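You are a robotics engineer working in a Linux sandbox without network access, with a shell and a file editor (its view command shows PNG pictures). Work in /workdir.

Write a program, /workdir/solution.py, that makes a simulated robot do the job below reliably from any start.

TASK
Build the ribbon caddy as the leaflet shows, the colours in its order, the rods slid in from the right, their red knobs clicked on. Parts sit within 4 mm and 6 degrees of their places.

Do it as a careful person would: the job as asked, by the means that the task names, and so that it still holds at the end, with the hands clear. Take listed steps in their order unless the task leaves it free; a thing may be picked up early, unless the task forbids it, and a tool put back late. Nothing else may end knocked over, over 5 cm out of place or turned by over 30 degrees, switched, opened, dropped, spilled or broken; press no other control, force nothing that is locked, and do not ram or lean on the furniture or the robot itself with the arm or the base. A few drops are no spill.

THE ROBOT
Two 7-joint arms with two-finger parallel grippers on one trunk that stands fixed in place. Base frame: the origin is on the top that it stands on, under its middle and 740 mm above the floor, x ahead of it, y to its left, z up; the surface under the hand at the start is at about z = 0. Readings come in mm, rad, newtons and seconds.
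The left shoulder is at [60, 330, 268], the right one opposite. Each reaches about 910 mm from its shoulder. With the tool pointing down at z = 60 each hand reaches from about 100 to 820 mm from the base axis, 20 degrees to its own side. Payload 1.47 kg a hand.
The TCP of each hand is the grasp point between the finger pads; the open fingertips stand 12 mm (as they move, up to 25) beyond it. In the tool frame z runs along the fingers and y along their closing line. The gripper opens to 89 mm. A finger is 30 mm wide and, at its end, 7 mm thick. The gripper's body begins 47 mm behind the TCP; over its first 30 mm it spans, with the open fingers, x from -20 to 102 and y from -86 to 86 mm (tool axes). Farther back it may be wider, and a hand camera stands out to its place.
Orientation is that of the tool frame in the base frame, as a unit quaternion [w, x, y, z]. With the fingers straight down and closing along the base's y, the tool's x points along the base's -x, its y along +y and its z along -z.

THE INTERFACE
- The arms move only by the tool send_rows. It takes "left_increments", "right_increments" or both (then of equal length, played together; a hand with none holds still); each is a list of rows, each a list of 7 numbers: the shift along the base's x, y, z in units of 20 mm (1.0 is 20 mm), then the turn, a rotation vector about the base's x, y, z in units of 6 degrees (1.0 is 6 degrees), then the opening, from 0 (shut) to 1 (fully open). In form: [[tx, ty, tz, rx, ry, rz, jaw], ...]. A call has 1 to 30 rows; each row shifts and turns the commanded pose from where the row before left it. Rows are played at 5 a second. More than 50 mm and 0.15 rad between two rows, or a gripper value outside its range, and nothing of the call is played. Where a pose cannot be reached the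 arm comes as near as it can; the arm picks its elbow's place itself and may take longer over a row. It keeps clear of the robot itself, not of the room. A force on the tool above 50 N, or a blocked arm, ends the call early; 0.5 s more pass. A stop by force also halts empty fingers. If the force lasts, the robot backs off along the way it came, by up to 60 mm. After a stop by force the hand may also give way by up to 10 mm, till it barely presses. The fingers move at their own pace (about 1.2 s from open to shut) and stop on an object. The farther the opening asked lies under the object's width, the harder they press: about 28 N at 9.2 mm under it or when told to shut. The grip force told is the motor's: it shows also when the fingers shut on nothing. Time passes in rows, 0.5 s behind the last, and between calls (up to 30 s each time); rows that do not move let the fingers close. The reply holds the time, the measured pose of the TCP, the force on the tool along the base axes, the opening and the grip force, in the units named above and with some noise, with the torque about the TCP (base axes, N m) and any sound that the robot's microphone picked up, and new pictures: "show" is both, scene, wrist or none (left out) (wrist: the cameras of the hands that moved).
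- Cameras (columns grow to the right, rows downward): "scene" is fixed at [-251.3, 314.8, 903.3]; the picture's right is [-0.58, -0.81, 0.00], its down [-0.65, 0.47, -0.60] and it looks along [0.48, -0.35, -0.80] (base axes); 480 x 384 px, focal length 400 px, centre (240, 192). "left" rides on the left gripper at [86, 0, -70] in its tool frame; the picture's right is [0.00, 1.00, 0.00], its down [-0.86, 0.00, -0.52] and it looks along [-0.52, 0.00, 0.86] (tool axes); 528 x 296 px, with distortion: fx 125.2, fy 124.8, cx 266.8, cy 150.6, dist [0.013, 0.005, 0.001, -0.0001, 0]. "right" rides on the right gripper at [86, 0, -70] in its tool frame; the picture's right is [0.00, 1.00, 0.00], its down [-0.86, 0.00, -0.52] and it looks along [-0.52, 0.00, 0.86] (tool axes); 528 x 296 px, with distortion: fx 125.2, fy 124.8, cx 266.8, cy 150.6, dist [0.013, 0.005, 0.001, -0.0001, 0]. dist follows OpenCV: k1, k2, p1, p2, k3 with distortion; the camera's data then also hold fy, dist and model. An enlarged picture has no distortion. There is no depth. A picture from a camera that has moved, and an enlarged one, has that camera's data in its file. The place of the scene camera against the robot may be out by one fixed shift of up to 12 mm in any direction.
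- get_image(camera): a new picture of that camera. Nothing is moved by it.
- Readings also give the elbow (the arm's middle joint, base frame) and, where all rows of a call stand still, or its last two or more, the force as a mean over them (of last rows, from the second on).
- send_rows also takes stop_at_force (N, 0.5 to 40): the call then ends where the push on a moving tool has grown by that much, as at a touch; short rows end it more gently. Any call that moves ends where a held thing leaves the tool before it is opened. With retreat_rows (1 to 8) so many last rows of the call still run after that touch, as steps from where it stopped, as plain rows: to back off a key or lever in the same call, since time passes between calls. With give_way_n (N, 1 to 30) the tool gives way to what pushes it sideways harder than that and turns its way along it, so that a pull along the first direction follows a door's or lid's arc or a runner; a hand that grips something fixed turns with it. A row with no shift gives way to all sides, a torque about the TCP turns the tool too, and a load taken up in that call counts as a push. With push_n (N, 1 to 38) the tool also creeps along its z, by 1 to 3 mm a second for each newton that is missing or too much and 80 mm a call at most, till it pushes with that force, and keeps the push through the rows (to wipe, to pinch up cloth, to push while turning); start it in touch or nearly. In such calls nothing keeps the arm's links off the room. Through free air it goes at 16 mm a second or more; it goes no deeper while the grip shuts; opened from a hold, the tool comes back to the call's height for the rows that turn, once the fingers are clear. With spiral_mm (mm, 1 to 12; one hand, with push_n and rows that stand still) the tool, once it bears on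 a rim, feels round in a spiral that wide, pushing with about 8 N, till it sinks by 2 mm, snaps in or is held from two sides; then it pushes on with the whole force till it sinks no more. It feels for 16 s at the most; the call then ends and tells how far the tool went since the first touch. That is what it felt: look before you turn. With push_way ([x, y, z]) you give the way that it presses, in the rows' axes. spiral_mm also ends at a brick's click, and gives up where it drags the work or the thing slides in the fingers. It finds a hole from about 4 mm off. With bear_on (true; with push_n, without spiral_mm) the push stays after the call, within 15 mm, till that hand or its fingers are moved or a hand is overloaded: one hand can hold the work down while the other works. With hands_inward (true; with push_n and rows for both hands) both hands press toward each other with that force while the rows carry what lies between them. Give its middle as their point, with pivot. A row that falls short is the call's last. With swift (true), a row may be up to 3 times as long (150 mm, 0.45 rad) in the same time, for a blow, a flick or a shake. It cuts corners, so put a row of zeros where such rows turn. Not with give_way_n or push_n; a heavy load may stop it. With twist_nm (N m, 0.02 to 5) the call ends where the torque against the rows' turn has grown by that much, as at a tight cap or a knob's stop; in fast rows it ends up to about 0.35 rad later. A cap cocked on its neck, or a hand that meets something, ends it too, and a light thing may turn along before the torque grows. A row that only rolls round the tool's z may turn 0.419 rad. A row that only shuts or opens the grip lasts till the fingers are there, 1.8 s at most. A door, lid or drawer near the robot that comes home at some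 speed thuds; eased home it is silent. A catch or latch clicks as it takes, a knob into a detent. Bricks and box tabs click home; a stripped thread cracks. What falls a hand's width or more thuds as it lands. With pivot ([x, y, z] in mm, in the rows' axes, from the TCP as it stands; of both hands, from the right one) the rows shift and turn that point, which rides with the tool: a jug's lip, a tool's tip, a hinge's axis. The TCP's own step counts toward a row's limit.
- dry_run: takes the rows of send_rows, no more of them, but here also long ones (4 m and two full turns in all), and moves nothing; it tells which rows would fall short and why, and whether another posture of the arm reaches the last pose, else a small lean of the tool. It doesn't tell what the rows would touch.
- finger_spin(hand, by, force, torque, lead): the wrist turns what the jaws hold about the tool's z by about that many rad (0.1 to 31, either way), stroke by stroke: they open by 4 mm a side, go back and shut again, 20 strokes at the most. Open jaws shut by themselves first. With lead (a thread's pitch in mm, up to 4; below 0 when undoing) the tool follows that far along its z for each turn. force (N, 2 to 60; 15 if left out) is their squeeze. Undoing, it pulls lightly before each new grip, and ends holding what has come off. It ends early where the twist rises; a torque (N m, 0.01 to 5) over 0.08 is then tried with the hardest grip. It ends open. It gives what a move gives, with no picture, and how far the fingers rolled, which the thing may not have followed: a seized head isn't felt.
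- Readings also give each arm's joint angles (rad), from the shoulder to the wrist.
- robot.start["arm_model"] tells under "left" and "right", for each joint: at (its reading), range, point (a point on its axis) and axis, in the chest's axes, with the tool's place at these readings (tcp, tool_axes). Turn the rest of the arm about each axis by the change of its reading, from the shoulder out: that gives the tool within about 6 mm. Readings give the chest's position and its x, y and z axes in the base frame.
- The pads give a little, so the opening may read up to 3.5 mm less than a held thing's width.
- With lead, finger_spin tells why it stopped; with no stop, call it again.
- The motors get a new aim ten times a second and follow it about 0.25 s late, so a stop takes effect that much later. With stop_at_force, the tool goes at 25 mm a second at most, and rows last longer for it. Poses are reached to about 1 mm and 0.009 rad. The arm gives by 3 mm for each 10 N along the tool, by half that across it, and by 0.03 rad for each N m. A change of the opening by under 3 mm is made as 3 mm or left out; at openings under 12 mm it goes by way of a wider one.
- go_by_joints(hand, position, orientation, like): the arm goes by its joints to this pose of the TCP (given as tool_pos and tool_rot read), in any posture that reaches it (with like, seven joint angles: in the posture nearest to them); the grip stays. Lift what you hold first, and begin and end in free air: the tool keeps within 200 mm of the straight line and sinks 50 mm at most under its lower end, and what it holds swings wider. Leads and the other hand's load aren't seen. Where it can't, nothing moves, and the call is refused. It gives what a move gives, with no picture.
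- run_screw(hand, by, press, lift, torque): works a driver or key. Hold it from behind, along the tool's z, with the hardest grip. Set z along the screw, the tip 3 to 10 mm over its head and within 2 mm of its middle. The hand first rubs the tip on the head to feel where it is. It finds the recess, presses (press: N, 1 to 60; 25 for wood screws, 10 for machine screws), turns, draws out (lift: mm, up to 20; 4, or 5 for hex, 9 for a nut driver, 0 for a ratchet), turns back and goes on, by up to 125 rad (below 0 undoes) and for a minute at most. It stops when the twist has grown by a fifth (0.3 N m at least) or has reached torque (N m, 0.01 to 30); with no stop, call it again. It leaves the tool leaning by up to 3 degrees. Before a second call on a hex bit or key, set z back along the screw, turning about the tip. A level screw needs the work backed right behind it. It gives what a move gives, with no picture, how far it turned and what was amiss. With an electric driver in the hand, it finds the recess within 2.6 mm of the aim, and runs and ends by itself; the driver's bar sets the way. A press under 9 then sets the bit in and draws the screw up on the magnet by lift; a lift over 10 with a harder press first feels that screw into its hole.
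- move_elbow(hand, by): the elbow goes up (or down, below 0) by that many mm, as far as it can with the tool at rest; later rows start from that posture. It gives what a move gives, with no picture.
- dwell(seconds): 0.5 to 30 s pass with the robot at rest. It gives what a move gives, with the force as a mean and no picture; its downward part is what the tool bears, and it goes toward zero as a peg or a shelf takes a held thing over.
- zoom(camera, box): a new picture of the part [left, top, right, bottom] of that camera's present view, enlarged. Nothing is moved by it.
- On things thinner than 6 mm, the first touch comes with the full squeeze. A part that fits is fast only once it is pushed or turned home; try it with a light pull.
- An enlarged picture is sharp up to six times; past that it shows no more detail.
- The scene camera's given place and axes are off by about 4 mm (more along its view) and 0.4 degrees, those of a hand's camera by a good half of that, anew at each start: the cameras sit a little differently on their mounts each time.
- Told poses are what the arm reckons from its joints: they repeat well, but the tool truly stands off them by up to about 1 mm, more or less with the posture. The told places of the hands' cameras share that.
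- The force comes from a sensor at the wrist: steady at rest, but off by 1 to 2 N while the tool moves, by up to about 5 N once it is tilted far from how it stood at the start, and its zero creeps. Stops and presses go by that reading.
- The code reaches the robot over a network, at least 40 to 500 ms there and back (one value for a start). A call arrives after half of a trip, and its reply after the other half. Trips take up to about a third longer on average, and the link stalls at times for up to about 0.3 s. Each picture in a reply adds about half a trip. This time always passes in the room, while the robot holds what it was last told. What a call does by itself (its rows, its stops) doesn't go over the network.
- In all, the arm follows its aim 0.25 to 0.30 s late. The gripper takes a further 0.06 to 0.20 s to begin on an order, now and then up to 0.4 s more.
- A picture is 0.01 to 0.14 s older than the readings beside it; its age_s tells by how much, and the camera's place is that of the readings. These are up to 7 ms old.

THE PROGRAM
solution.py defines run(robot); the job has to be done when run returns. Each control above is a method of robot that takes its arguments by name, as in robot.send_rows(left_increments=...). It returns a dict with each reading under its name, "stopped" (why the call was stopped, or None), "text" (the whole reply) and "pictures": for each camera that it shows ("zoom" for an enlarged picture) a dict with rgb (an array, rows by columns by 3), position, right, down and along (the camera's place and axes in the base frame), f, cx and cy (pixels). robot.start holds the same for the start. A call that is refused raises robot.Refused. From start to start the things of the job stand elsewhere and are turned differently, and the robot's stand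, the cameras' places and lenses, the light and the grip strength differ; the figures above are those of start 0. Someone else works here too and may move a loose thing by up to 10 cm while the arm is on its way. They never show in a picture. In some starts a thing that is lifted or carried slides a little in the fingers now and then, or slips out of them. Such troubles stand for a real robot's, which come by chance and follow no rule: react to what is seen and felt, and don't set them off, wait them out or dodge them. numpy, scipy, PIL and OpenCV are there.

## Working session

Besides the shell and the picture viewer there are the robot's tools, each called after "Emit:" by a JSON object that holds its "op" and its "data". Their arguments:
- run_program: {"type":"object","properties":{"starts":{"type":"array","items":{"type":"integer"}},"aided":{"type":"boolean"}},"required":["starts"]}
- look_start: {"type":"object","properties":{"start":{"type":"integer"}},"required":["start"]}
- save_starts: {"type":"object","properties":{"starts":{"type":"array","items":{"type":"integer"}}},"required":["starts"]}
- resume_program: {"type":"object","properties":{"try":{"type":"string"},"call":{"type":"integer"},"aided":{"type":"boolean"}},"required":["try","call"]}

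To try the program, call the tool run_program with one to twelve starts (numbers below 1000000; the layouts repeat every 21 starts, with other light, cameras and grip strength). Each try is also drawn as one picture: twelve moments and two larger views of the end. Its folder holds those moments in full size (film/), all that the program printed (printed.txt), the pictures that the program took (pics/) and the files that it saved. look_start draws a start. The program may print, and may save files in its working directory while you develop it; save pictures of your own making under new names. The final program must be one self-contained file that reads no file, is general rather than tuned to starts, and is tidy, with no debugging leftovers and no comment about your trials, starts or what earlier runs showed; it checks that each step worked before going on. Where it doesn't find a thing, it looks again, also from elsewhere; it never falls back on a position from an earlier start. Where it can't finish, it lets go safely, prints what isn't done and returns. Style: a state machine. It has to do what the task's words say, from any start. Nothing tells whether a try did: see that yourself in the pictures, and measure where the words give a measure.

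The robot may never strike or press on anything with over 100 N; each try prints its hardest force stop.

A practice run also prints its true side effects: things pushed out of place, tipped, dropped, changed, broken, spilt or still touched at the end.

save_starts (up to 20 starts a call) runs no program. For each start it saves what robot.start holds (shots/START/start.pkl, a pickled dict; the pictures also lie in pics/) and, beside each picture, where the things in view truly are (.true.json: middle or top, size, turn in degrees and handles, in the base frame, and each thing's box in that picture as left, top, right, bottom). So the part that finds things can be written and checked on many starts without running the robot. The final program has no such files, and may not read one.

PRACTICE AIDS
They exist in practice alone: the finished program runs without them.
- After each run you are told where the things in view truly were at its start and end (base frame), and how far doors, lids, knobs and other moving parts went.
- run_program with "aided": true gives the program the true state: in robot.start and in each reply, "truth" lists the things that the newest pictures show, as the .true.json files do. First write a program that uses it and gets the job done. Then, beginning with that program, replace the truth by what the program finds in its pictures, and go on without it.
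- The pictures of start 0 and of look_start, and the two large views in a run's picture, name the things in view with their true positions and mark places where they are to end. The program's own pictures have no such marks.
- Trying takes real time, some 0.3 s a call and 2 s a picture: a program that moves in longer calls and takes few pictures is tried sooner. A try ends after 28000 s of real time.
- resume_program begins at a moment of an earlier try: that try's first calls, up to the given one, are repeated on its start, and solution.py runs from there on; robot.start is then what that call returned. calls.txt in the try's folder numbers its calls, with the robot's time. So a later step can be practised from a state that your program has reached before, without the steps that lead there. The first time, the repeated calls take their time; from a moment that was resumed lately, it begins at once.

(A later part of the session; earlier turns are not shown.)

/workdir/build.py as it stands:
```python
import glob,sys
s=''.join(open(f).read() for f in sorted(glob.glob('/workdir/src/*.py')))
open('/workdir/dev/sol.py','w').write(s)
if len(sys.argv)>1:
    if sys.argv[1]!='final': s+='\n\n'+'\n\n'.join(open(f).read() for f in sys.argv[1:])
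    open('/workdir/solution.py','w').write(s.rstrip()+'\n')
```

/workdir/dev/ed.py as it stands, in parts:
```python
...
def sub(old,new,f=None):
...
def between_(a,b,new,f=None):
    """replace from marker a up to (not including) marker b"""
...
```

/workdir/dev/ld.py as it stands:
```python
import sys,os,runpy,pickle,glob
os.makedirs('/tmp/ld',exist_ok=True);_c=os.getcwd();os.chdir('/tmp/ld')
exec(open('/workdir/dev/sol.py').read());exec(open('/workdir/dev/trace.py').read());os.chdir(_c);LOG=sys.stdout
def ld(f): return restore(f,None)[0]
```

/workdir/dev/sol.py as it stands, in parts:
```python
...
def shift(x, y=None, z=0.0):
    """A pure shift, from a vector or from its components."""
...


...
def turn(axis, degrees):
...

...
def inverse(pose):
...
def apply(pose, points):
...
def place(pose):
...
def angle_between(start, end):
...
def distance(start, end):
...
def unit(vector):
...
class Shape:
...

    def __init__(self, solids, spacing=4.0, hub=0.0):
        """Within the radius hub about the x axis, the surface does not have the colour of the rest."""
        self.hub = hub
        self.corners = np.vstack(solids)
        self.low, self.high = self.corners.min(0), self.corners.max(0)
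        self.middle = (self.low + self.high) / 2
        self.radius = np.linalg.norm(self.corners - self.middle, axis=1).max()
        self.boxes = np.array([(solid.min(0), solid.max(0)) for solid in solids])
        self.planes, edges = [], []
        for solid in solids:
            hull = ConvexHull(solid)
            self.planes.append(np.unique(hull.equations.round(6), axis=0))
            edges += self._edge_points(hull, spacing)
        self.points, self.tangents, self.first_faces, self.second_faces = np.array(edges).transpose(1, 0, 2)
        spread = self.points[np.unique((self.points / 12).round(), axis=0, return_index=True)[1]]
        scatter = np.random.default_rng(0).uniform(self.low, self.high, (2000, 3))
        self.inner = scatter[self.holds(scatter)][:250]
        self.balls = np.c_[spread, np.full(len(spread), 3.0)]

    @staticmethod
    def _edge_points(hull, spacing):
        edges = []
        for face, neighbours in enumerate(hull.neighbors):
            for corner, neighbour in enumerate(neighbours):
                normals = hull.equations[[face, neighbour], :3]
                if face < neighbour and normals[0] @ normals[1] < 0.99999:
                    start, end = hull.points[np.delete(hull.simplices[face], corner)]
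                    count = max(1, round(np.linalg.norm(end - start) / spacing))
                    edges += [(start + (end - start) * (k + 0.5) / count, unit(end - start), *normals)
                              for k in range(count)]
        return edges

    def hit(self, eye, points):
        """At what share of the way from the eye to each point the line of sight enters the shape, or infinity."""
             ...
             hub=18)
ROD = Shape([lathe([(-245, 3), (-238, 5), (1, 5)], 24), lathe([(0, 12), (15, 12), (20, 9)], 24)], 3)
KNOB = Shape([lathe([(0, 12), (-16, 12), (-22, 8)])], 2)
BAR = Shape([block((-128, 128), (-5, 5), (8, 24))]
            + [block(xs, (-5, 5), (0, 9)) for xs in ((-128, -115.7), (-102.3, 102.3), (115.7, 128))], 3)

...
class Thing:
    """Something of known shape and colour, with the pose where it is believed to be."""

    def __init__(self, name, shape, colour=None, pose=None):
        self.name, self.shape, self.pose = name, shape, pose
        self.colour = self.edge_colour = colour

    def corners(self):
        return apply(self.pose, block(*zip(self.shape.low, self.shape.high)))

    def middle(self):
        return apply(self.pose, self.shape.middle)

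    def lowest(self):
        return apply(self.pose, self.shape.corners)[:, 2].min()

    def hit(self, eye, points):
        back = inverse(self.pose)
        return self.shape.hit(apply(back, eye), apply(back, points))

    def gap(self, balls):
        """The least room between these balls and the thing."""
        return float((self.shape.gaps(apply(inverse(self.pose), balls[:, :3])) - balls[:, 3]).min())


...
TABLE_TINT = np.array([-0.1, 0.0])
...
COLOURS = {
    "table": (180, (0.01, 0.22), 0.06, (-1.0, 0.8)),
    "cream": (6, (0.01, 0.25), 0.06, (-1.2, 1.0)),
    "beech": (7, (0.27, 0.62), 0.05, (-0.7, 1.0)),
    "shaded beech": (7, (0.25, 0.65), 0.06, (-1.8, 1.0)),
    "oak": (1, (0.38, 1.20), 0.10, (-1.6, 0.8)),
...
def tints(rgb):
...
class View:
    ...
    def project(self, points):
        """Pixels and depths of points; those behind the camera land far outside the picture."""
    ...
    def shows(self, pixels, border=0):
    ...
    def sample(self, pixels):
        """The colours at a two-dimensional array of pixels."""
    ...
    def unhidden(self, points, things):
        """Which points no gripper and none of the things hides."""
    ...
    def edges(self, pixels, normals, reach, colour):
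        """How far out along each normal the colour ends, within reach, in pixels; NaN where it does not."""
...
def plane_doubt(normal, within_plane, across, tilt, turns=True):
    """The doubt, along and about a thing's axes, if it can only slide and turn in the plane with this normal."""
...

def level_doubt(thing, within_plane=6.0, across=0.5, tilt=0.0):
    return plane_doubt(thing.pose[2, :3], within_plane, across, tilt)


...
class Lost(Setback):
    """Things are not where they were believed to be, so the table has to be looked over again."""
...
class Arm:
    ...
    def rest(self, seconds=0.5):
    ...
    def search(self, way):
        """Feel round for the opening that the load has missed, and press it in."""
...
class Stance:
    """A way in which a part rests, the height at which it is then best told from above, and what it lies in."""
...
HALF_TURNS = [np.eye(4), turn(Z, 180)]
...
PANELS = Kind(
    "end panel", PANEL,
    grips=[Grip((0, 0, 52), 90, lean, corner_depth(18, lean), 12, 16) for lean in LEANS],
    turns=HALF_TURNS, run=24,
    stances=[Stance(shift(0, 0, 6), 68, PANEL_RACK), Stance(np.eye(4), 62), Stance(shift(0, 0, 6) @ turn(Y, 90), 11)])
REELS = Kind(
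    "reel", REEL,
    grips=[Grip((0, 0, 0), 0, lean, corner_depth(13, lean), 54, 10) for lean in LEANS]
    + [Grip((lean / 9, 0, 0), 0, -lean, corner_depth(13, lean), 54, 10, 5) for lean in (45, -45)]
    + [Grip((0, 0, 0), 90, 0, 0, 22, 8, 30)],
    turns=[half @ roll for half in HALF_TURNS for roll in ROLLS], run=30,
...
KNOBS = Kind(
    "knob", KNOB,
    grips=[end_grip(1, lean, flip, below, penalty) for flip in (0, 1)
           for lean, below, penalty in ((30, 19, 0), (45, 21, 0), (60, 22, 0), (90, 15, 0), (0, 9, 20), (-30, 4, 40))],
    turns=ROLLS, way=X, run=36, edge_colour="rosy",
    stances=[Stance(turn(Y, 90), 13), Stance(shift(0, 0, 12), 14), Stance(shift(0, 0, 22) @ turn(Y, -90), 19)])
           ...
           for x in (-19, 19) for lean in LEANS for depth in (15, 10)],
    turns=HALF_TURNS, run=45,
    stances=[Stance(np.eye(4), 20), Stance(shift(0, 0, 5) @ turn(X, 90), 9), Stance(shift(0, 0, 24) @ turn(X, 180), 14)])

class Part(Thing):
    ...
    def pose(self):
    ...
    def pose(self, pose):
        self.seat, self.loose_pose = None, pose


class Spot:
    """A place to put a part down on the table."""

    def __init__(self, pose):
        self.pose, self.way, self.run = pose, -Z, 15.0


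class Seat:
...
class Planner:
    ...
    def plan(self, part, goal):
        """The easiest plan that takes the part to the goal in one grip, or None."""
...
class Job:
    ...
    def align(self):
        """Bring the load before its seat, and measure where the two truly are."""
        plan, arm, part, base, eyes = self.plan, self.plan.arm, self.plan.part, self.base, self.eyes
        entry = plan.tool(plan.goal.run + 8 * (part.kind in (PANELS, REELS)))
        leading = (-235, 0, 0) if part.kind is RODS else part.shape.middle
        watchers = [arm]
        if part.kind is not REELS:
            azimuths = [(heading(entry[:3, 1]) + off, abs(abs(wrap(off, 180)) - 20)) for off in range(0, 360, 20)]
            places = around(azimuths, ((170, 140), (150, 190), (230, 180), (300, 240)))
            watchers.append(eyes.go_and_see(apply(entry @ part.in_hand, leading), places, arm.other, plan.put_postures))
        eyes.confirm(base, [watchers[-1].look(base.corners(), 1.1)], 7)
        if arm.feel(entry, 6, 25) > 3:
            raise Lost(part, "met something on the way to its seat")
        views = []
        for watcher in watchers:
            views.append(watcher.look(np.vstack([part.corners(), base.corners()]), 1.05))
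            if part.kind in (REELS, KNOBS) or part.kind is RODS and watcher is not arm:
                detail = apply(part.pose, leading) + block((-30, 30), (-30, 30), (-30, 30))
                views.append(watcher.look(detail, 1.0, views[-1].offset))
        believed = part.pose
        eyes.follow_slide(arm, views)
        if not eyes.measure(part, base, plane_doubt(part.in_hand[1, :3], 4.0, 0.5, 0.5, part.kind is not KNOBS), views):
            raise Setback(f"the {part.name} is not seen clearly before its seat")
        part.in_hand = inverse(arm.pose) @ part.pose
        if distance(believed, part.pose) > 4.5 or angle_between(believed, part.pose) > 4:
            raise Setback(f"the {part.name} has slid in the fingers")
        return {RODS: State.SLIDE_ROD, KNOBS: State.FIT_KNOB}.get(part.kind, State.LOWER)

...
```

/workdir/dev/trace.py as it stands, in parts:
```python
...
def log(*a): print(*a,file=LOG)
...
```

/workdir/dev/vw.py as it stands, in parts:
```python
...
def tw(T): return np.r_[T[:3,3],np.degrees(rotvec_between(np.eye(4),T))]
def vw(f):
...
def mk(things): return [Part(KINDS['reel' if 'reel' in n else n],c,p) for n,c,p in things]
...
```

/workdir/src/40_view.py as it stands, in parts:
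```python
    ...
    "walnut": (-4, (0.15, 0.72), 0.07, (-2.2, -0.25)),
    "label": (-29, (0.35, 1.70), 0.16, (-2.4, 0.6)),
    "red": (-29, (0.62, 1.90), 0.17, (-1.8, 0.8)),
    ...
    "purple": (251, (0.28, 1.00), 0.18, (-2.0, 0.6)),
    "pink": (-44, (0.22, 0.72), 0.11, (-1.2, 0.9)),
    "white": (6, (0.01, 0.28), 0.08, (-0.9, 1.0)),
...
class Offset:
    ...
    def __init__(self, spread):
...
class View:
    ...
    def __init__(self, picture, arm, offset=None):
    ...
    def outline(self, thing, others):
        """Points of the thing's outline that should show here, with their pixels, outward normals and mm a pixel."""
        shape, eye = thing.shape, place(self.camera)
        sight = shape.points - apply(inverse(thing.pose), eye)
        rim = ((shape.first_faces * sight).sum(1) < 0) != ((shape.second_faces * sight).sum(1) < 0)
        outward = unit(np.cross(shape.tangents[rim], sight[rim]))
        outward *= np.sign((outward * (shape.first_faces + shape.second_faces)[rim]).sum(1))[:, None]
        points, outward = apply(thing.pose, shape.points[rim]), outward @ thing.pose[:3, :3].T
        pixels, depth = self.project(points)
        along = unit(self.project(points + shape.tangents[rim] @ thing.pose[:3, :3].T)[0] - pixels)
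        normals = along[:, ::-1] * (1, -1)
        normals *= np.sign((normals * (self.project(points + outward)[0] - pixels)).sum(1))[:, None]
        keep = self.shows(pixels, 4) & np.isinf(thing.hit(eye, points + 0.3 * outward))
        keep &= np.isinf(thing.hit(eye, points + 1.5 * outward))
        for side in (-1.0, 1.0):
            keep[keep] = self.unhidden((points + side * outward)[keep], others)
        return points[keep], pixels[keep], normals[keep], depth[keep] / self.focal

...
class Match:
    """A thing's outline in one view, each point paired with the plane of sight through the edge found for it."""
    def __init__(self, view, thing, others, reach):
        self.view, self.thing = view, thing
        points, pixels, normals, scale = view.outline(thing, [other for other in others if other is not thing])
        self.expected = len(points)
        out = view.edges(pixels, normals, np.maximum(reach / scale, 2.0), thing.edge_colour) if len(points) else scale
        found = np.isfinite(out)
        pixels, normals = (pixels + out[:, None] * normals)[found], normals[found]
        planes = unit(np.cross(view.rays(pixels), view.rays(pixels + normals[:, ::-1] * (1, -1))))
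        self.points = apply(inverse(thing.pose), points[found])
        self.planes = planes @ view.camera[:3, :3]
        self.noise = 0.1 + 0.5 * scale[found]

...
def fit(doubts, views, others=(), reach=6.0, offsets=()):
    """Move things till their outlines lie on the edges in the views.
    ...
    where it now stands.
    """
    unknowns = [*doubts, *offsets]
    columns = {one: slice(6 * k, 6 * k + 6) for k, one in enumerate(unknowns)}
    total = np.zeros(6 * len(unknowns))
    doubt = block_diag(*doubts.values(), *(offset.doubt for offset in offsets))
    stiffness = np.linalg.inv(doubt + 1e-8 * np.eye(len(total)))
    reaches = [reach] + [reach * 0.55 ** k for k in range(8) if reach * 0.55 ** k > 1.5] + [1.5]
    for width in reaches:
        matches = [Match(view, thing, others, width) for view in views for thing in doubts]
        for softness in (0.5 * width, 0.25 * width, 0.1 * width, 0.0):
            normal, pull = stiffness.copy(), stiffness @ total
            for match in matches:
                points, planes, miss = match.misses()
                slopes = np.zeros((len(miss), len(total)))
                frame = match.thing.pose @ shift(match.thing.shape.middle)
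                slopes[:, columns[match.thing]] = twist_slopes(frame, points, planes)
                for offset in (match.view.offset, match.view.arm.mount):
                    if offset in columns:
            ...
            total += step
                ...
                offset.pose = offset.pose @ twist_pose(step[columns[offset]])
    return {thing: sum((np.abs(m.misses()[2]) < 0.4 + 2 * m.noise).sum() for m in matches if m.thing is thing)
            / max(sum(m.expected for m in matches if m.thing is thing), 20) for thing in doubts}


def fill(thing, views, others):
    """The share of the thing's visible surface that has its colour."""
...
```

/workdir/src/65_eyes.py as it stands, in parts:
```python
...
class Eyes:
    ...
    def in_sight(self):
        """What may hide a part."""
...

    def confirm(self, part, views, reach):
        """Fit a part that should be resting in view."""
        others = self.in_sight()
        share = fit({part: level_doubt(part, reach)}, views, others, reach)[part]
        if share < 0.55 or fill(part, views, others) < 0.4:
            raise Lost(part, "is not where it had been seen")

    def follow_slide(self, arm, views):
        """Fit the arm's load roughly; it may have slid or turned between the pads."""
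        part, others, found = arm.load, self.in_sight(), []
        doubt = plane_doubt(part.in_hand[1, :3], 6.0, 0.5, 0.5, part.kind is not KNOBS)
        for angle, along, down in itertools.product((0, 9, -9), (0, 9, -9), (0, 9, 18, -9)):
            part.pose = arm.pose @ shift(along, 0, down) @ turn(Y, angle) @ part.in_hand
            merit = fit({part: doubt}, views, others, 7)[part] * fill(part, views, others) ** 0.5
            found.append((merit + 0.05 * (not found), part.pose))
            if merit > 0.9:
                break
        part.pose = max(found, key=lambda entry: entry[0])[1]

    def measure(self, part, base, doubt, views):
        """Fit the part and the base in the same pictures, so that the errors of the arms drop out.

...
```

```bash
cd /workdir && cat > dev/colstat.py <<'E'
exec(open('/workdir/dev/vw.py').read())
import glob,re
S=collections.defaultdict(list)
for R in sorted(glob.glob(sys.argv[1])):
    for l in open(R+'/log.txt'):
        m=re.match(r'\s+confirm (.*?) ([\d.]+) fill ([\d.]+).* d (\d+)$',l)
        if not m or float(m[2])<0.65 or m[1]=='base': continue
        v,th=vw('%s/d%03d.pkl'%(R,int(m[4])));t=mk(th)[0]
        eye,P=place(v.camera),apply(t.pose,t.shape.inner);P=eye+np.minimum(t.hit(eye,P),1)[:,None]*(P-eye)
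        P=P[np.linalg.norm(apply(inverse(t.pose),P)[:,1:],axis=1)>=t.shape.hub];px=v.project(P)[0];px=px[v.shows(px)&v.unhidden(P,[])]
        if len(px): x=tints(v.sample(px[None])[0]);x[:,:2]-=v.arm.table_tint-TABLE_TINT;x[:,2]-=v.brightness;S[t.kind.name[:4],t.colour].append(x)
for (k,c),x in S.items():
    x=np.vstack(x);w=turn(Z,COLOURS[c][0])[:2,0];q=[5,15,50,85,95]
    print(k,c,COLOURS[c],'\n    along',np.percentile(x[:,:2]@w,q),'across',np.percentile(x[:,:2]@(-w[1],w[0]),q),'bright',np.percentile(x[:,2],q))
E
python3 dev/colstat.py 'runs/029_*'
```

```text
end  cream (6, (0.01, 0.25), 0.06, (-1.2, 1.0)) 
    along [0.07 0.08 0.11 0.17 0.2 ] across [-0.01 -0.    0.    0.01  0.01] bright [-0.18 -0.04  0.21  0.32  0.38]
reel blue (189, (0.42, 1.5), 0.16, (-2.0, 0.6)) 
    along [0.58 0.69 0.9  1.   1.04] across [-0.05 -0.04 -0.01  0.03  0.06] bright [-0.91 -0.69 -0.34 -0.13 -0.05]
reel purple (251, (0.28, 1.0), 0.18, (-2.0, 0.6)) 
    along [0.38 0.46 0.59 0.63 0.65] across [-0.07 -0.06 -0.03  0.03  0.23] bright [-0.87 -0.73 -0.35  0.18  0.34]
reel pink (-44, (0.22, 0.72), 0.11, (-1.2, 0.9)) 
    along [0.4  0.43 0.48 0.68 0.73] across [-0.05 -0.04 -0.01  0.14  0.18] bright [-0.59 -0.39  0.1   0.29  0.34]
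reel white (6, (0.01, 0.28), 0.08, (-0.9, 1.0)) 
    along [0.05 0.07 0.14 0.25 0.3 ] across [-0.11 -0.08 -0.    0.01  0.01] bright [-0.49 -0.36 -0.02  0.29  0.38]
reel black (-3, (-0.05, 0.36), 0.1, (-4.0, -0.72)) 
    along [-0.04 -0.01  0.05  0.15  0.24] across [-0.04 -0.03 -0.01  0.01  0.03] bright [-1.65 -1.5  -1.29 -1.09 -0.88]
reel red (-29, (0.62, 1.9), 0.17, (-1.8, 0.8)) 
    along [0.95 1.07 1.17 1.27 1.38] across [-0.06 -0.04  0.    0.06  0.1 ] bright [-0.44 -0.33 -0.02  0.66  0.77]
reel orange (2, (0.92, 2.1), 0.16, (-1.2, 0.9)) 
    along [1.23 1.41 1.53 1.65 1.72] across [-0.04  0.01  0.07  0.11  0.13] bright [-0.24 -0.07  0.14  0.3   0.33]
reel yellow (19, (0.7, 2.3), 0.17, (-1.4, 0.9)) 
    along [1.07 1.36 1.54 1.63 1.69] across [-0.03 -0.01  0.02  0.04  0.05] bright [-0.2  -0.03  0.22  0.55  0.62]
reel green (94, (0.28, 1.1), 0.22, (-1.8, 0.6)) 
    along [0.42 0.54 0.62 0.66 0.68] across [-0.08 -0.03  0.03  0.07  0.11] bright [-0.98 -0.84 -0.51 -0.24 -0.16]
reel teal (154, (0.4, 1.8), 0.2, (-1.8, 0.6)) 
    along [0.66 0.87 1.07 1.2  1.25] across [-0.04 -0.03 -0.    0.02  0.03] bright [-0.9  -0.83 -0.58 -0.08  0.02]
rod beech (7, (0.27, 0.62), 0.05, (-0.7, 1.0)) 
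    along [0.24 0.32 0.43 0.52 0.56] across [-0.02 -0.01 -0.    0.    0.01] bright [-0.3  -0.16  0.11  0.27  0.37]
knob red (-29, (0.62, 1.9), 0.17, (-1.8, 0.8)) 
    along [0.64 0.9  1.12 1.2  1.23] across [-0.07 -0.05 -0.02  0.01  0.03] bright [-0.49 -0.28 -0.03  0.07  0.13]
slot walnut (-4, (0.15, 0.72), 0.07, (-2.2, -0.25)) 
    along [0.26 0.36 0.52 0.62 0.68] across [-0.03 -0.02 -0.    0.02  0.03] bright [-0.86 -0.7  -0.47 -0.3  -0.22]
```

```bash
cd /workdir && rm -rf /tmp/src_bak2; cp -r src /tmp/src_bak2; cat dev/ed.py; cat > /tmp/e.py <<'E'
exec(open('/workdir/dev/ed.py').read())
# colours
sub('''    "label": (-29''','''    "glossy walnut": (-4, (0.12, 1.00), 0.08, (-3.0, 0.0)),
    "label": (-29''')
sub('"pink": (-44, (0.22, 0.72), 0.11,','"pink": (-41, (0.22, 0.78), 0.13,')
sub('''    turns=HALF_TURNS, run=45,
    stances=[Stance(np.eye(4), 20), Stance(shift(0, 0, 5) @ turn(X, 90), 9), Stance(shift(0, 0, 24) @ turn(X, 180), 14)])''',
'''    turns=HALF_TURNS, run=45, edge_colour="glossy walnut",
    stances=[Stance(np.eye(4), 20), Stance(shift(0, 0, 5) @ turn(X, 90), 9),
             Stance(shift(0, 0, 24) @ turn(X, 180), 14)])''')
# edge points
sub('''    def __init__(self, solids, spacing=4.0, hub=0.0):
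        """Within the radius hub about the x axis, the surface does not have the colour of the rest."""''',
'''    def __init__(self, solids, spacing=4.0, hub=0.0, most=100):
        """Within the radius hub about the x axis, the surface does not have the colour of the rest. No edge gets
        more points than most, so that the ends of a long thing count as well as its sides."""''')
sub('self._edge_points(hull, spacing)','self._edge_points(hull, spacing, most)')
sub('def _edge_points(hull, spacing):','def _edge_points(hull, spacing, most):')
sub('count = max(1, round(np.linalg.norm(end - start) / spacing))','count = np.clip(round(np.linalg.norm(end - start) / spacing), 1, most)')
sub('(20, 9)], 24)], 3)','(20, 9)], 24)], 3, most=24)')
sub('(115.7, 128))], 3)','(115.7, 128))], 1.5, most=20)')
# grazing faces
between_('''        sight = shape.points - apply(inverse(thing.pose), eye)''','''        outward = unit(np.cross(shape.tangents''',
'''        sight = unit(shape.points - apply(inverse(thing.pose), eye))
        facing = -np.array([(faces * sight).sum(1) for faces in (shape.first_faces, shape.second_faces)])
        # A flat face seen at a glancing angle may mirror the table, so that either of its edges looks like the outline.
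        glancing = (facing.max(0) < 0.33) & ((shape.first_faces * shape.second_faces).sum(1) < 0.1)
        rim = ((facing[0] > 0) != (facing[1] > 0)) & ~glancing
''')
# riders
sub('''    """Something of known shape and colour, with the pose where it is believed to be."""

''','''    """Something of known shape and colour, with the pose where it is believed to be."""

    carrier = None  # what it is so closely fitted into that its outline tells where that is

''')
sub('''        self.seat, self.loose_pose = None, pose
''','''        self.seat, self.loose_pose = None, pose

    @property
    def carrier(self):
        return self.seat.base if self.seat and self.kind is PANELS else None

    def turn_shows(self):
        """Whether a picture can tell that the held part has turned between the pads."""
        return self.kind is not KNOBS and not (self.kind is REELS and abs(self.in_hand[1, 0]) > 0.7)
''')
sub('''        self.view, self.thing = view, thing
''','''        self.view, self.thing, self.body = view, thing, thing.carrier or thing
''')
sub('''    for width in reaches:
        matches = [Match(view, thing, others, width) for view in views for thing in doubts]''',
'''    pieces = [*doubts, *(other for other in others if other.carrier in doubts)]
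    for width in reaches:
        matches = [Match(view, piece, others, width) for view in views for piece in pieces]''')
sub('''                frame = match.thing.pose @ shift(match.thing.shape.middle)
                slopes[:, columns[match.thing]]''','''                frame = match.body.pose @ shift(match.body.shape.middle)
                slopes[:, columns[match.body]]''')
sub('''for m in matches if m.thing is thing)
            / max(sum(m.expected for m in matches if m.thing is thing), 20)''','''for m in matches if m.body is thing)
            / max(sum(m.expected for m in matches if m.body is thing), 20)''')
sub('''def fill(thing, views, others):''','''def best_fit(thing, doubt, guesses, views, others, reach):
    """Fit the thing from one guess after another till one agrees well; gives the best share of its outline."""
    found = []
    for guess in guesses:
        thing.pose = guess
        found.append((fit({thing: doubt}, views, others, reach)[thing] + 0.05 * (not found), thing.pose))
        if found[-1][0] > 0.85:
            break
    share, thing.pose = max(found, key=lambda entry: entry[0])
    return share


def fill(thing, views, others):''')
between_('''    def confirm(self, part, views, reach):''','''    def measure(self''','''    def confirm(self, part, views, reach):
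        """Fit a part that should be resting in view, within twice the reach of where it is believed to be."""
        others, steps = self.in_sight(), (0, 2 * reach, -2 * reach)
        guesses = [shift(x, y) @ part.pose for x in steps for y in steps]
        share = best_fit(part, level_doubt(part, reach), guesses, views, others, reach)
        if share < 0.6 or fill(part, views, others) < 0.2:
            raise Lost(part, "is not where it had been seen")

    def follow_slide(self, arm, views):
        """Fit the arm's load roughly; it may have slid or turned between the pads."""
        part = arm.load
        guesses = [arm.pose @ shift(along, 0, down) @ turn(Y, angle) @ part.in_hand
                   for angle in ((0, 9, -9) if part.turn_shows() else (0,))
                   for along in (0, 9, -9) for down in (0, 9, 18, -9)]
        best_fit(part, slide_doubt(part, 6.0), guesses, views, self.in_sight(), 7)

''')
sub('''def level_doubt(''','''def slide_doubt(part, spread):
    return plane_doubt(part.in_hand[1, :3], spread, 0.5, 0.5, part.turn_shows())


def level_doubt(''')
sub('plane_doubt(part.in_hand[1, :3], 4.0, 0.5, 0.5, part.kind is not KNOBS), views)','slide_doubt(part, 4.0), views)')
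E
python3 /tmp/e.py; grep -n "glancing" -B4 -A6 src/40_view.py | head -40; grep -n "def measure" -B3 -A3 src/65_eyes.py
```

```text
import glob
def sub(old,new,f=None):
    fs=[g for g in ([f] if f else glob.glob('/workdir/src/*.py')) if old in open(g).read()]
    assert len(fs)==1 and open(fs[0]).read().count(old)==1,('NOT UNIQUE/FOUND',fs,old[:80])
    s=open(fs[0]).read();open(fs[0],'w').write(s.replace(old,new))
def between_(a,b,new,f=None):
    """replace from marker a up to (not including) marker b"""
    fs=[g for g in ([f] if f else glob.glob('/workdir/src/*.py')) if a in open(g).read()]
    assert len(fs)==1 and open(fs[0]).read().count(a)==1,('NOT UNIQUE/FOUND',fs,a)
    s=open(fs[0]).read();i=s.index(a);j=s.index(b,i+1) if b else len(s);open(fs[0],'w').write(s[:i]+new+s[j:])
134-        """Points of the thing's outline that should show here, with their pixels, outward normals and mm a pixel."""
135-        shape, eye = thing.shape, place(self.camera)
136-        sight = unit(shape.points - apply(inverse(thing.pose), eye))
137-        facing = -np.array([(faces * sight).sum(1) for faces in (shape.first_faces, shape.second_faces)])
138:        # A flat face seen at a glancing angle may mirror the table, so that either of its edges looks like the outline.
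139:        glancing = (facing.max(0) < 0.33) & ((shape.first_faces * shape.second_faces).sum(1) < 0.1)
140:        rim = ((facing[0] > 0) != (facing[1] > 0)) & ~glancing
141-        outward = unit(np.cross(shape.tangents[rim], sight[rim]))
142-        outward *= np.sign((outward * (shape.first_faces + shape.second_faces)[rim]).sum(1))[:, None]
143-        points, outward = apply(thing.pose, shape.points[rim]), outward @ thing.pose[:3, :3].T
144-        pixels, depth = self.project(points)
145-        along = unit(self.project(points + shape.tangents[rim] @ thing.pose[:3, :3].T)[0] - pixels)
146-        normals = along[:, ::-1] * (1, -1)
180-                   for along in (0, 9, -9) for down in (0, 9, 18, -9)]
181-        best_fit(part, slide_doubt(part, 6.0), guesses, views, self.in_sight(), 7)
182-
183:    def measure(self, part, base, doubt, views):
184-        """Fit the part and the base in the same pictures, so that the errors of the arms drop out.
185-
186-        Tells whether the part was seen.
```

```bash
cd /workdir && python3 build.py && cat > dev/replay.py <<'E'
"""re-run ALIGN fits of a run offline"""
import sys
exec(open('/workdir/dev/ld.py').read())
_s=open('/workdir/dev/vw.py').read();exec('import types\n'+_s[_s.index('def vw'):])
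def dbg(*a): return 0
def log(*a): pass
R=sys.argv[1];txt=open(R+'/log.txt').read()
for m in re.finditer(r'\[(\d+) \d+s\] ALIGN\n(.*?)(?=\n\[)',txt,re.S):
    c=re.search(r'confirm base.* d (\d+)',m[2]);d=re.search(r'measure.* d (\[.*\])',m[2])
    if not d: continue
    j=ld('%s/s%04d_ALIGN.pkl'%(R,int(m[1])));p=j.plan.part;a=j.plan.arm
    if len(sys.argv)>2 and not re.search(sys.argv[2],p.name): continue
    V=[vw('%s/d%03d.pkl'%(R,k)) for k in eval(d[1])];old=mk(V[0][1]);V=[v for v,_ in V]
    for v,w in zip(V,V[1:]):
        if distance(v.camera,w.camera)<3: w.offset=v.offset
    t0=time.process_time()
    try: j.eyes.confirm(j.base,[vw('%s/d%03d.pkl'%(R,int(c[1])))[0]],7)
    except Lost as e: print(e)
    a.pose=V[0].grippers[0].pose;p.pose=bel=a.pose@p.in_hand
    j.eyes.follow_slide(a,V);ok=j.eyes.measure(p,j.base,slide_doubt(p,4.),V)
    print(m[1],p.name,a.side,ok,['%.2f'%x for x in LAST['fit'].values()],'base',tw(j.base.pose)[[0,1,2,5]],'old',tw(old[0].pose)[[0,1,2,5]],'rel change',place(inverse(j.base.pose)@p.pose)-place(inverse(old[0].pose)@old[1].pose),'slide %.1f %.1f'%(distance(bel,p.pose),angle_between(bel,p.pose)),'%.1fs'%(time.process_time()-t0),flush=True)
E
python3 dev/replay.py runs/029_start0 > /tmp/a.txt 2>&1 & python3 dev/replay.py runs/029_start8;  python3 dev/replay.py runs/029_start10; wait; cat /tmp/a.txt
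```

```text
92 end panel right True ['1.00', '1.00'] base [227.58  85.12  -0.17 -98.38] old [227.58  85.1   -0.16 -98.38] rel change [-0.13  0.01  0.09] slide 0.8 0.1 0.4s
122 end panel left True ['0.99', '0.99'] base [228.28  84.7    0.99 -98.47] old [228.05  84.63   0.17 -98.41] rel change [-0.03  0.05 -0.21] slide 0.7 0.6 0.5s
154 blue reel left True ['0.92', '0.92'] base [227.75  85.95   0.11 -98.25] old [227.61  85.13  -0.18 -98.42] rel change [ 0.81  0.22 -0.38] slide 0.5 0.1 0.7s
177 purple reel left True ['0.94', '0.96'] base [227.96  85.99   0.14 -98.25] old [227.87  84.72  -0.2  -98.47] rel change [ 1.19  0.27 -0.54] slide 0.4 0.7 0.6s
267 pink reel left True ['0.90', '0.93'] base [227.78  85.05   0.2  -98.44] old [227.79  84.79  -0.08 -98.45] rel change [ 0.16  0.1  -0.44] slide 0.9 0.3 0.6s
290 white reel left True ['0.99', '0.93'] base [227.73  85.25   0.12 -98.32] old [227.9   85.15  -0.22 -98.42] rel change [-0.21  0.45 -0.55] slide 0.6 0.2 0.6s
314 black reel left True ['0.93', '1.00'] base [227.8   85.1    0.29 -98.32] old [228.45  88.41  -0.24 -98.36] rel change [-3.9   0.33 -0.88] slide 1.6 0.2 0.6s
343 red reel left True ['0.93', '0.92'] base [228.37  84.09   0.33 -98.41] old [228.4   83.95  -0.05 -98.5 ] rel change [ 1.61  0.27 -1.74] slide 2.9 7.3 0.7s
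366 orange reel left True ['0.88', '0.86'] base [227.73  84.39   0.53 -98.45] old [228.07  84.37   0.06 -98.5 ] rel change [-0.45  0.9  -0.95] slide 0.6 0.9 0.7s
393 yellow reel right True ['0.95', '0.97'] base [228.33  84.67   0.25 -98.42] old [228.28  84.65  -0.03 -98.49] rel change [ 0.11 -0.07 -0.34] slide 1.6 0.1 0.7s
420 green reel left True ['0.99', '0.88'] base [227.89  84.49   0.31 -98.48] old [228.07  84.52   0.02 -98.55] rel change [-0.24  0.16 -0.39] slide 1.1 0.6 0.7s
445 teal reel left True ['0.88', '1.00'] base [227.72  84.55   0.43 -98.44] old [228.56  87.97   0.09 -98.46] rel change [-3.7   0.47 -0.38] slide 0.7 0.5 0.7s
471 rod right True ['0.95', '0.93'] base [227.02  88.49   0.27 -99.18] old [227.72  88.26   0.16 -99.44] rel change [ 0.24 -1.01  0.31] slide 1.1 0.4 0.8s
108 end panel right True ['0.99', '1.00'] base [274.91  64.01  -0.07 -90.16] old [274.91  64.    -0.04 -90.15] rel change [ 0.06  0.   -0.06] slide 0.8 0.2 0.4s
133 end panel right True ['0.95', '1.00'] base [274.92  64.3    0.76 -90.38] old [274.67  64.09   0.04 -90.28] rel change [ 0.37  0.1  -0.24] slide 0.4 0.3 0.6s
168 blue reel left True ['0.90', '0.95'] base [274.99  65.47  -0.02 -90.32] old [274.91  64.49  -0.22 -90.15] rel change [ 1.1  -0.34  0.24] slide 1.5 0.8 0.7s
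191 purple reel left True ['0.99', '1.00'] base [274.5   65.12   0.22 -90.21] old [274.44  65.01  -0.06 -90.18] rel change [ 0.33  0.03 -0.36] slide 1.0 0.4 0.7s
221 pink reel left True ['0.97', '1.00'] base [274.82  64.59  -0.   -90.26] old [274.83  64.51  -0.11 -90.22] rel change [-0.03  0.15 -0.39] slide 0.9 1.0 0.6s
244 white reel left True ['1.00', '0.91'] base [275.15  64.52   0.23 -90.26] old [275.14  64.47  -0.02 -90.22] rel change [-0.63  0.05 -0.66] slide 1.4 0.3 0.7s
271 black reel right True ['0.97', '0.89'] base [275.5   63.58   0.53 -90.43] old [275.52  64.45   0.13 -90.25] rel change [-0.86  0.31 -0.48] slide 3.2 0.5 0.7s
295 red reel left True ['1.00', '0.89'] base [274.81  65.18   0.62 -90.21] old [274.56  64.8   -0.14 -90.26] rel change [ 0.66 -0.15 -0.7 ] slide 1.4 0.4 0.7s
328 orange reel left True ['0.96', '0.95'] base [275.48  66.65   0.14 -90.41] old [275.32  64.52  -0.27 -90.33] rel change [ 2.07 -0.28 -0.29] slide 1.9 1.8 1.8s
351 yellow reel left True ['0.93', '0.97'] base [275.28  64.49  -0.21 -90.27] old [275.28  64.4   -0.46 -90.22] rel change [-0.22 -0.11 -0.63] slide 0.7 0.3 0.8s
431 green reel left True ['0.95', '0.89'] base [274.89  64.29  -0.13 -90.22] old [274.9   64.27  -0.16 -90.16] rel change [-0.    0.09  0.02] slide 1.4 0.3 0.6s
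456 teal reel left True ['0.99', '0.98'] base [275.26  64.69  -0.1  -90.26] old [275.21  68.26  -0.17 -90.19] rel change [-3.6   0.06 -0.2 ] slide 1.6 0.3 0.5s
485 rod right True ['0.89', '0.94'] base [274.12  65.61   0.17 -90.61] old [274.43  65.35  -0.07 -90.72] rel change [ 0.11 -0.38 -0.38] slide 0.4 0.4 0.6s
527 rod right True ['0.93', '0.93'] base [275.03  66.11   0.13 -90.54] old [274.78  66.02   0.03 -90.6 ] rel change [-0.23 -0.58  0.67] slide 1.8 0.2 0.7s
579 knob left True ['0.99', '1.00'] base [273.3   65.31   0.22 -90.64] old [272.87  64.68  -0.31 -90.76] rel change [ 0.44 -0.16 -0.36] slide 0.7 0.1 1.3s
646 knob left True ['0.99', '0.99'] base [273.9   65.06   0.4  -90.58] old [273.35  64.42  -0.14 -90.67] rel change [ 0.42 -0.29 -0.5 ] slide 0.9 0.0 1.1s
708 slotted bar left True ['0.95', '0.98'] base [273.56  66.12   0.12 -90.65] old [273.78  65.81  -0.05 -90.58] rel change [-0.05  0.37 -0.95] slide 1.0 0.1 0.6s
736 slotted bar left True ['0.98', '0.73'] base [273.97  64.97   0.1  -90.54] old [274.06  65.38   0.06 -90.66] rel change [-0.66 -0.34 -0.57] slide 0.8 0.5 3.2s
112 end panel right True ['0.99', '1.00'] base [ 304.46 -131.15    1.68  -89.83] old [ 304.51 -131.13    1.77  -89.83] rel change [-0.04 -0.1  -0.02] slide 0.5 0.5 0.4s
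142 end panel right True ['0.90', '1.00'] base [ 305.92 -130.18    1.61  -89.78] old [ 305.53 -130.4     0.91  -89.71] rel change [-0.01 -0.14 -0.64] slide 0.9 0.9 0.5s
172 blue reel right True ['0.98', '0.93'] base [ 304.61 -130.78    2.36  -89.75] old [ 301.2  -129.7    -0.32  -89.89] rel change [-0.76 -4.29 -3.52] slide 2.2 0.2 0.7s
185 blue reel right True ['0.99', '0.98'] base [ 303.93 -131.41    2.53  -89.73] old [ 301.73 -130.8     0.42  -89.89] rel change [-0.31 -3.52 -4.12] slide 1.9 0.1 0.6s
191 blue reel right True ['0.95', '0.95'] base [ 304.03 -131.47    2.45  -89.68] old [ 301.02 -130.66    0.03  -89.83] rel change [-0.57 -4.   -3.46] slide 2.5 0.2 0.7s
222 purple reel right True ['1.00', '0.98'] base [ 304.27 -131.77    2.17  -89.55] old [ 304.06 -131.83    1.47  -89.68] rel change [ 0.35 -0.05 -0.74] slide 3.4 0.3 0.6s
245 pink reel right True ['0.98', '1.00'] base [ 304.1  -131.63    1.7   -89.57] old [ 304.03 -131.68    1.4   -89.69] rel change [ 0.03 -0.13 -0.25] slide 5.6 0.5 0.6s
251 pink reel right True ['1.00', '1.00'] base [ 304.29 -131.78    1.68  -89.54] old [ 304.23 -131.84    1.38  -89.65] rel change [ 0.06 -0.09 -0.27] slide 0.3 0.1 0.7s
274 white reel right True ['0.98', '1.00'] base [ 304.07 -132.87    1.96  -89.8 ] old [ 304.18 -131.9     1.52  -89.53] rel change [-1.01  0.4  -0.52] slide 2.8 0.7 0.6s
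297 black reel right True ['0.83', '0.76'] base [ 304.02 -130.82    2.11  -89.67] old [ 300.43 -132.02   -0.07  -89.56] rel change [ -0.02  -8.62 -10.56] slide 4.9 0.2 1.6s
318 black reel right True ['0.98', '1.00'] base [ 305.01 -130.72    2.26  -89.65] old [ 304.6  -128.77    1.5   -89.42] rel change [-2.63 -0.12 -1.  ] slide 1.8 0.9 0.6s
347 red reel left True ['0.87', '1.00'] base [ 304.56 -130.54    1.36  -89.75] old [ 304.32 -131.64    0.57  -89.52] rel change [ 0.86 -0.51 -1.22] slide 2.3 0.5 0.6s
374 orange reel right True ['0.99', '0.96'] base [ 304.29 -131.89    1.96  -89.48] old [ 303.68 -131.75    0.54  -89.54] rel change [ 0.14 -0.56 -1.59] slide 3.1 0.3 0.6s
401 yellow reel left True ['0.97', '1.00'] base [ 304.86 -131.3     1.44  -89.57] old [ 304.49 -131.85    0.44  -89.52] rel change [ 0.29 -0.44 -1.37] slide 1.9 1.2 0.6s
437 green reel left True ['0.92', '0.96'] base [ 305.13 -131.39    1.46  -89.52] old [ 304.84 -131.55    0.68  -89.45] rel change [ 0.19 -0.3  -0.77] slide 3.0 0.5 0.7s
460 teal reel left True ['0.87', '1.00'] base [ 304.86 -131.48    1.5   -89.46] old [ 304.11 -127.53   -0.02  -89.43] rel change [-3.86 -0.65 -1.7 ] slide 1.4 0.4 0.8s
488 rod right True ['0.94', '0.94'] base [ 305.68 -130.88    0.69  -89.45] old [ 306.   -131.66    0.51  -89.52] rel change [ 0.46 -0.29 -0.54] slide 1.8 0.5 0.9s
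531 rod right True ['0.93', '0.91'] base [ 305.56 -130.95    0.68  -89.51] old [ 304.73 -131.74    0.08  -89.46] rel change [ 0.9  -0.48 -0.7 ] slide 1.6 0.1 0.9s
603 knob left True ['0.98', '0.88'] base [ 304.12 -130.05    1.03  -89.49] old [ 304.03 -130.36    0.38  -89.49] rel change [ 0.14 -0.65 -0.79] slide 4.1 0.2 1.2s
694 knob left True ['0.97', '0.99'] base [ 304.   -128.68    1.7   -89.21] old [ 304.35 -129.18    0.48  -89.28] rel change [ 0.86  1.31 -3.27] slide 4.5 0.3 1.2s
709 knob left True ['0.98', '0.96'] base [ 304.45 -128.96    1.49  -89.21] old [ 304.55 -129.24    0.35  -89.27] rel change [ 0.49  0.27 -1.58] slide 0.8 0.6 1.1s
735 knob left True ['0.98', '0.97'] base [ 304.67 -129.22    1.6   -89.21] old [ 304.53 -129.4     0.29  -89.25] rel change [ 0.24  0.   -1.45] slide 0.8 0.5 1.4s
781 knob left True ['0.96', '1.00'] base [ 304.41 -128.99    1.2   -89.33] old [ 304.43 -129.47    0.9   -89.24] rel change [ 0.77 -0.27 -2.17] slide 2.2 0.1 1.3s
794 knob left True ['0.95', '0.97'] base [ 304.46 -129.16    1.21  -89.33] old [ 304.47 -129.7     0.93  -89.27] rel change [ 1.32 -0.03 -0.08] slide 0.4 0.3 1.4s
923 slotted bar right True ['0.95', '0.65'] base [ 303.59 -128.25    0.53  -89.5 ] old [ 303.78 -128.27    0.79  -89.45] rel change [ 0.31  0.19 -0.3 ] slide 6.1 0.2 3.4s
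949 slotted bar right True ['0.92', '0.96'] base [ 303.75 -128.6     1.09  -89.47] old [ 303.94 -128.66    0.72  -89.53] rel change [ 0.4   0.19 -0.66] slide 2.8 0.3 0.7s
1035 slotted bar left True ['0.97', '0.93'] base [ 304.52 -128.46    1.08  -89.51] old [ 304.38 -128.59    0.84  -89.45] rel change [ 0.15 -0.21 -0.91] slide 2.1 0.2 0.7s
1069 slotted bar left True ['0.95', '1.00'] base [ 304.16 -128.14    1.03  -89.34] old [ 304.15 -128.33    0.8   -89.35] rel change [-0.01  0.01 -0.83] slide 0.3 0.4 0.8s
```

```bash
cd /workdir && grep -A4 "^\[343 " runs/029_start8/log.txt | tail -2 | cut -c1-250; cat > /tmp/t1.py <<'E'
exec(open('/workdir/dev/vw.py').read())
ims=[]
for f in ('8/d052','8/d019','0/d061','10/d029'):
    v,things=vw('runs/029_start%s.pkl'%f);b=mk(things)[-1]
    im=cv2.resize(np.clip(v.rgb[...,::-1]*1.4,0,255).astype(np.uint8),None,fx=2,fy=2,interpolation=cv2.INTER_CUBIC)
    P,px,n,sc=v.outline(b,[]);out=v.edges(px,n,np.maximum(2/sc,2),b.edge_colour)
    for p,o,s in zip(px,out,sc): cv2.circle(im,tuple(np.round((p+.5)*2-.5).astype(int)),1,(255,0,255) if np.isnan(o) else (0,255,0) if abs(o*s)<.6 else (255,255,0),-1)
    ims.append(im[:,150:900])
cv2.imwrite('/tmp/m.png',np.vstack([np.hstack(ims[:2]),np.hstack(ims[2:])]))
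E
python3 /tmp/t1.py
```

```text
   measure base 0.92 [-0.12  0.08  0.15 -0.01 -0.    0.01] part 0.84 fill 1.00 [-0.02  0.03 -0.01  0.    0.05  0.03] rel [-78.27 -40.51  88.  ] d [55, 56]
[347 587s] LOWER
```

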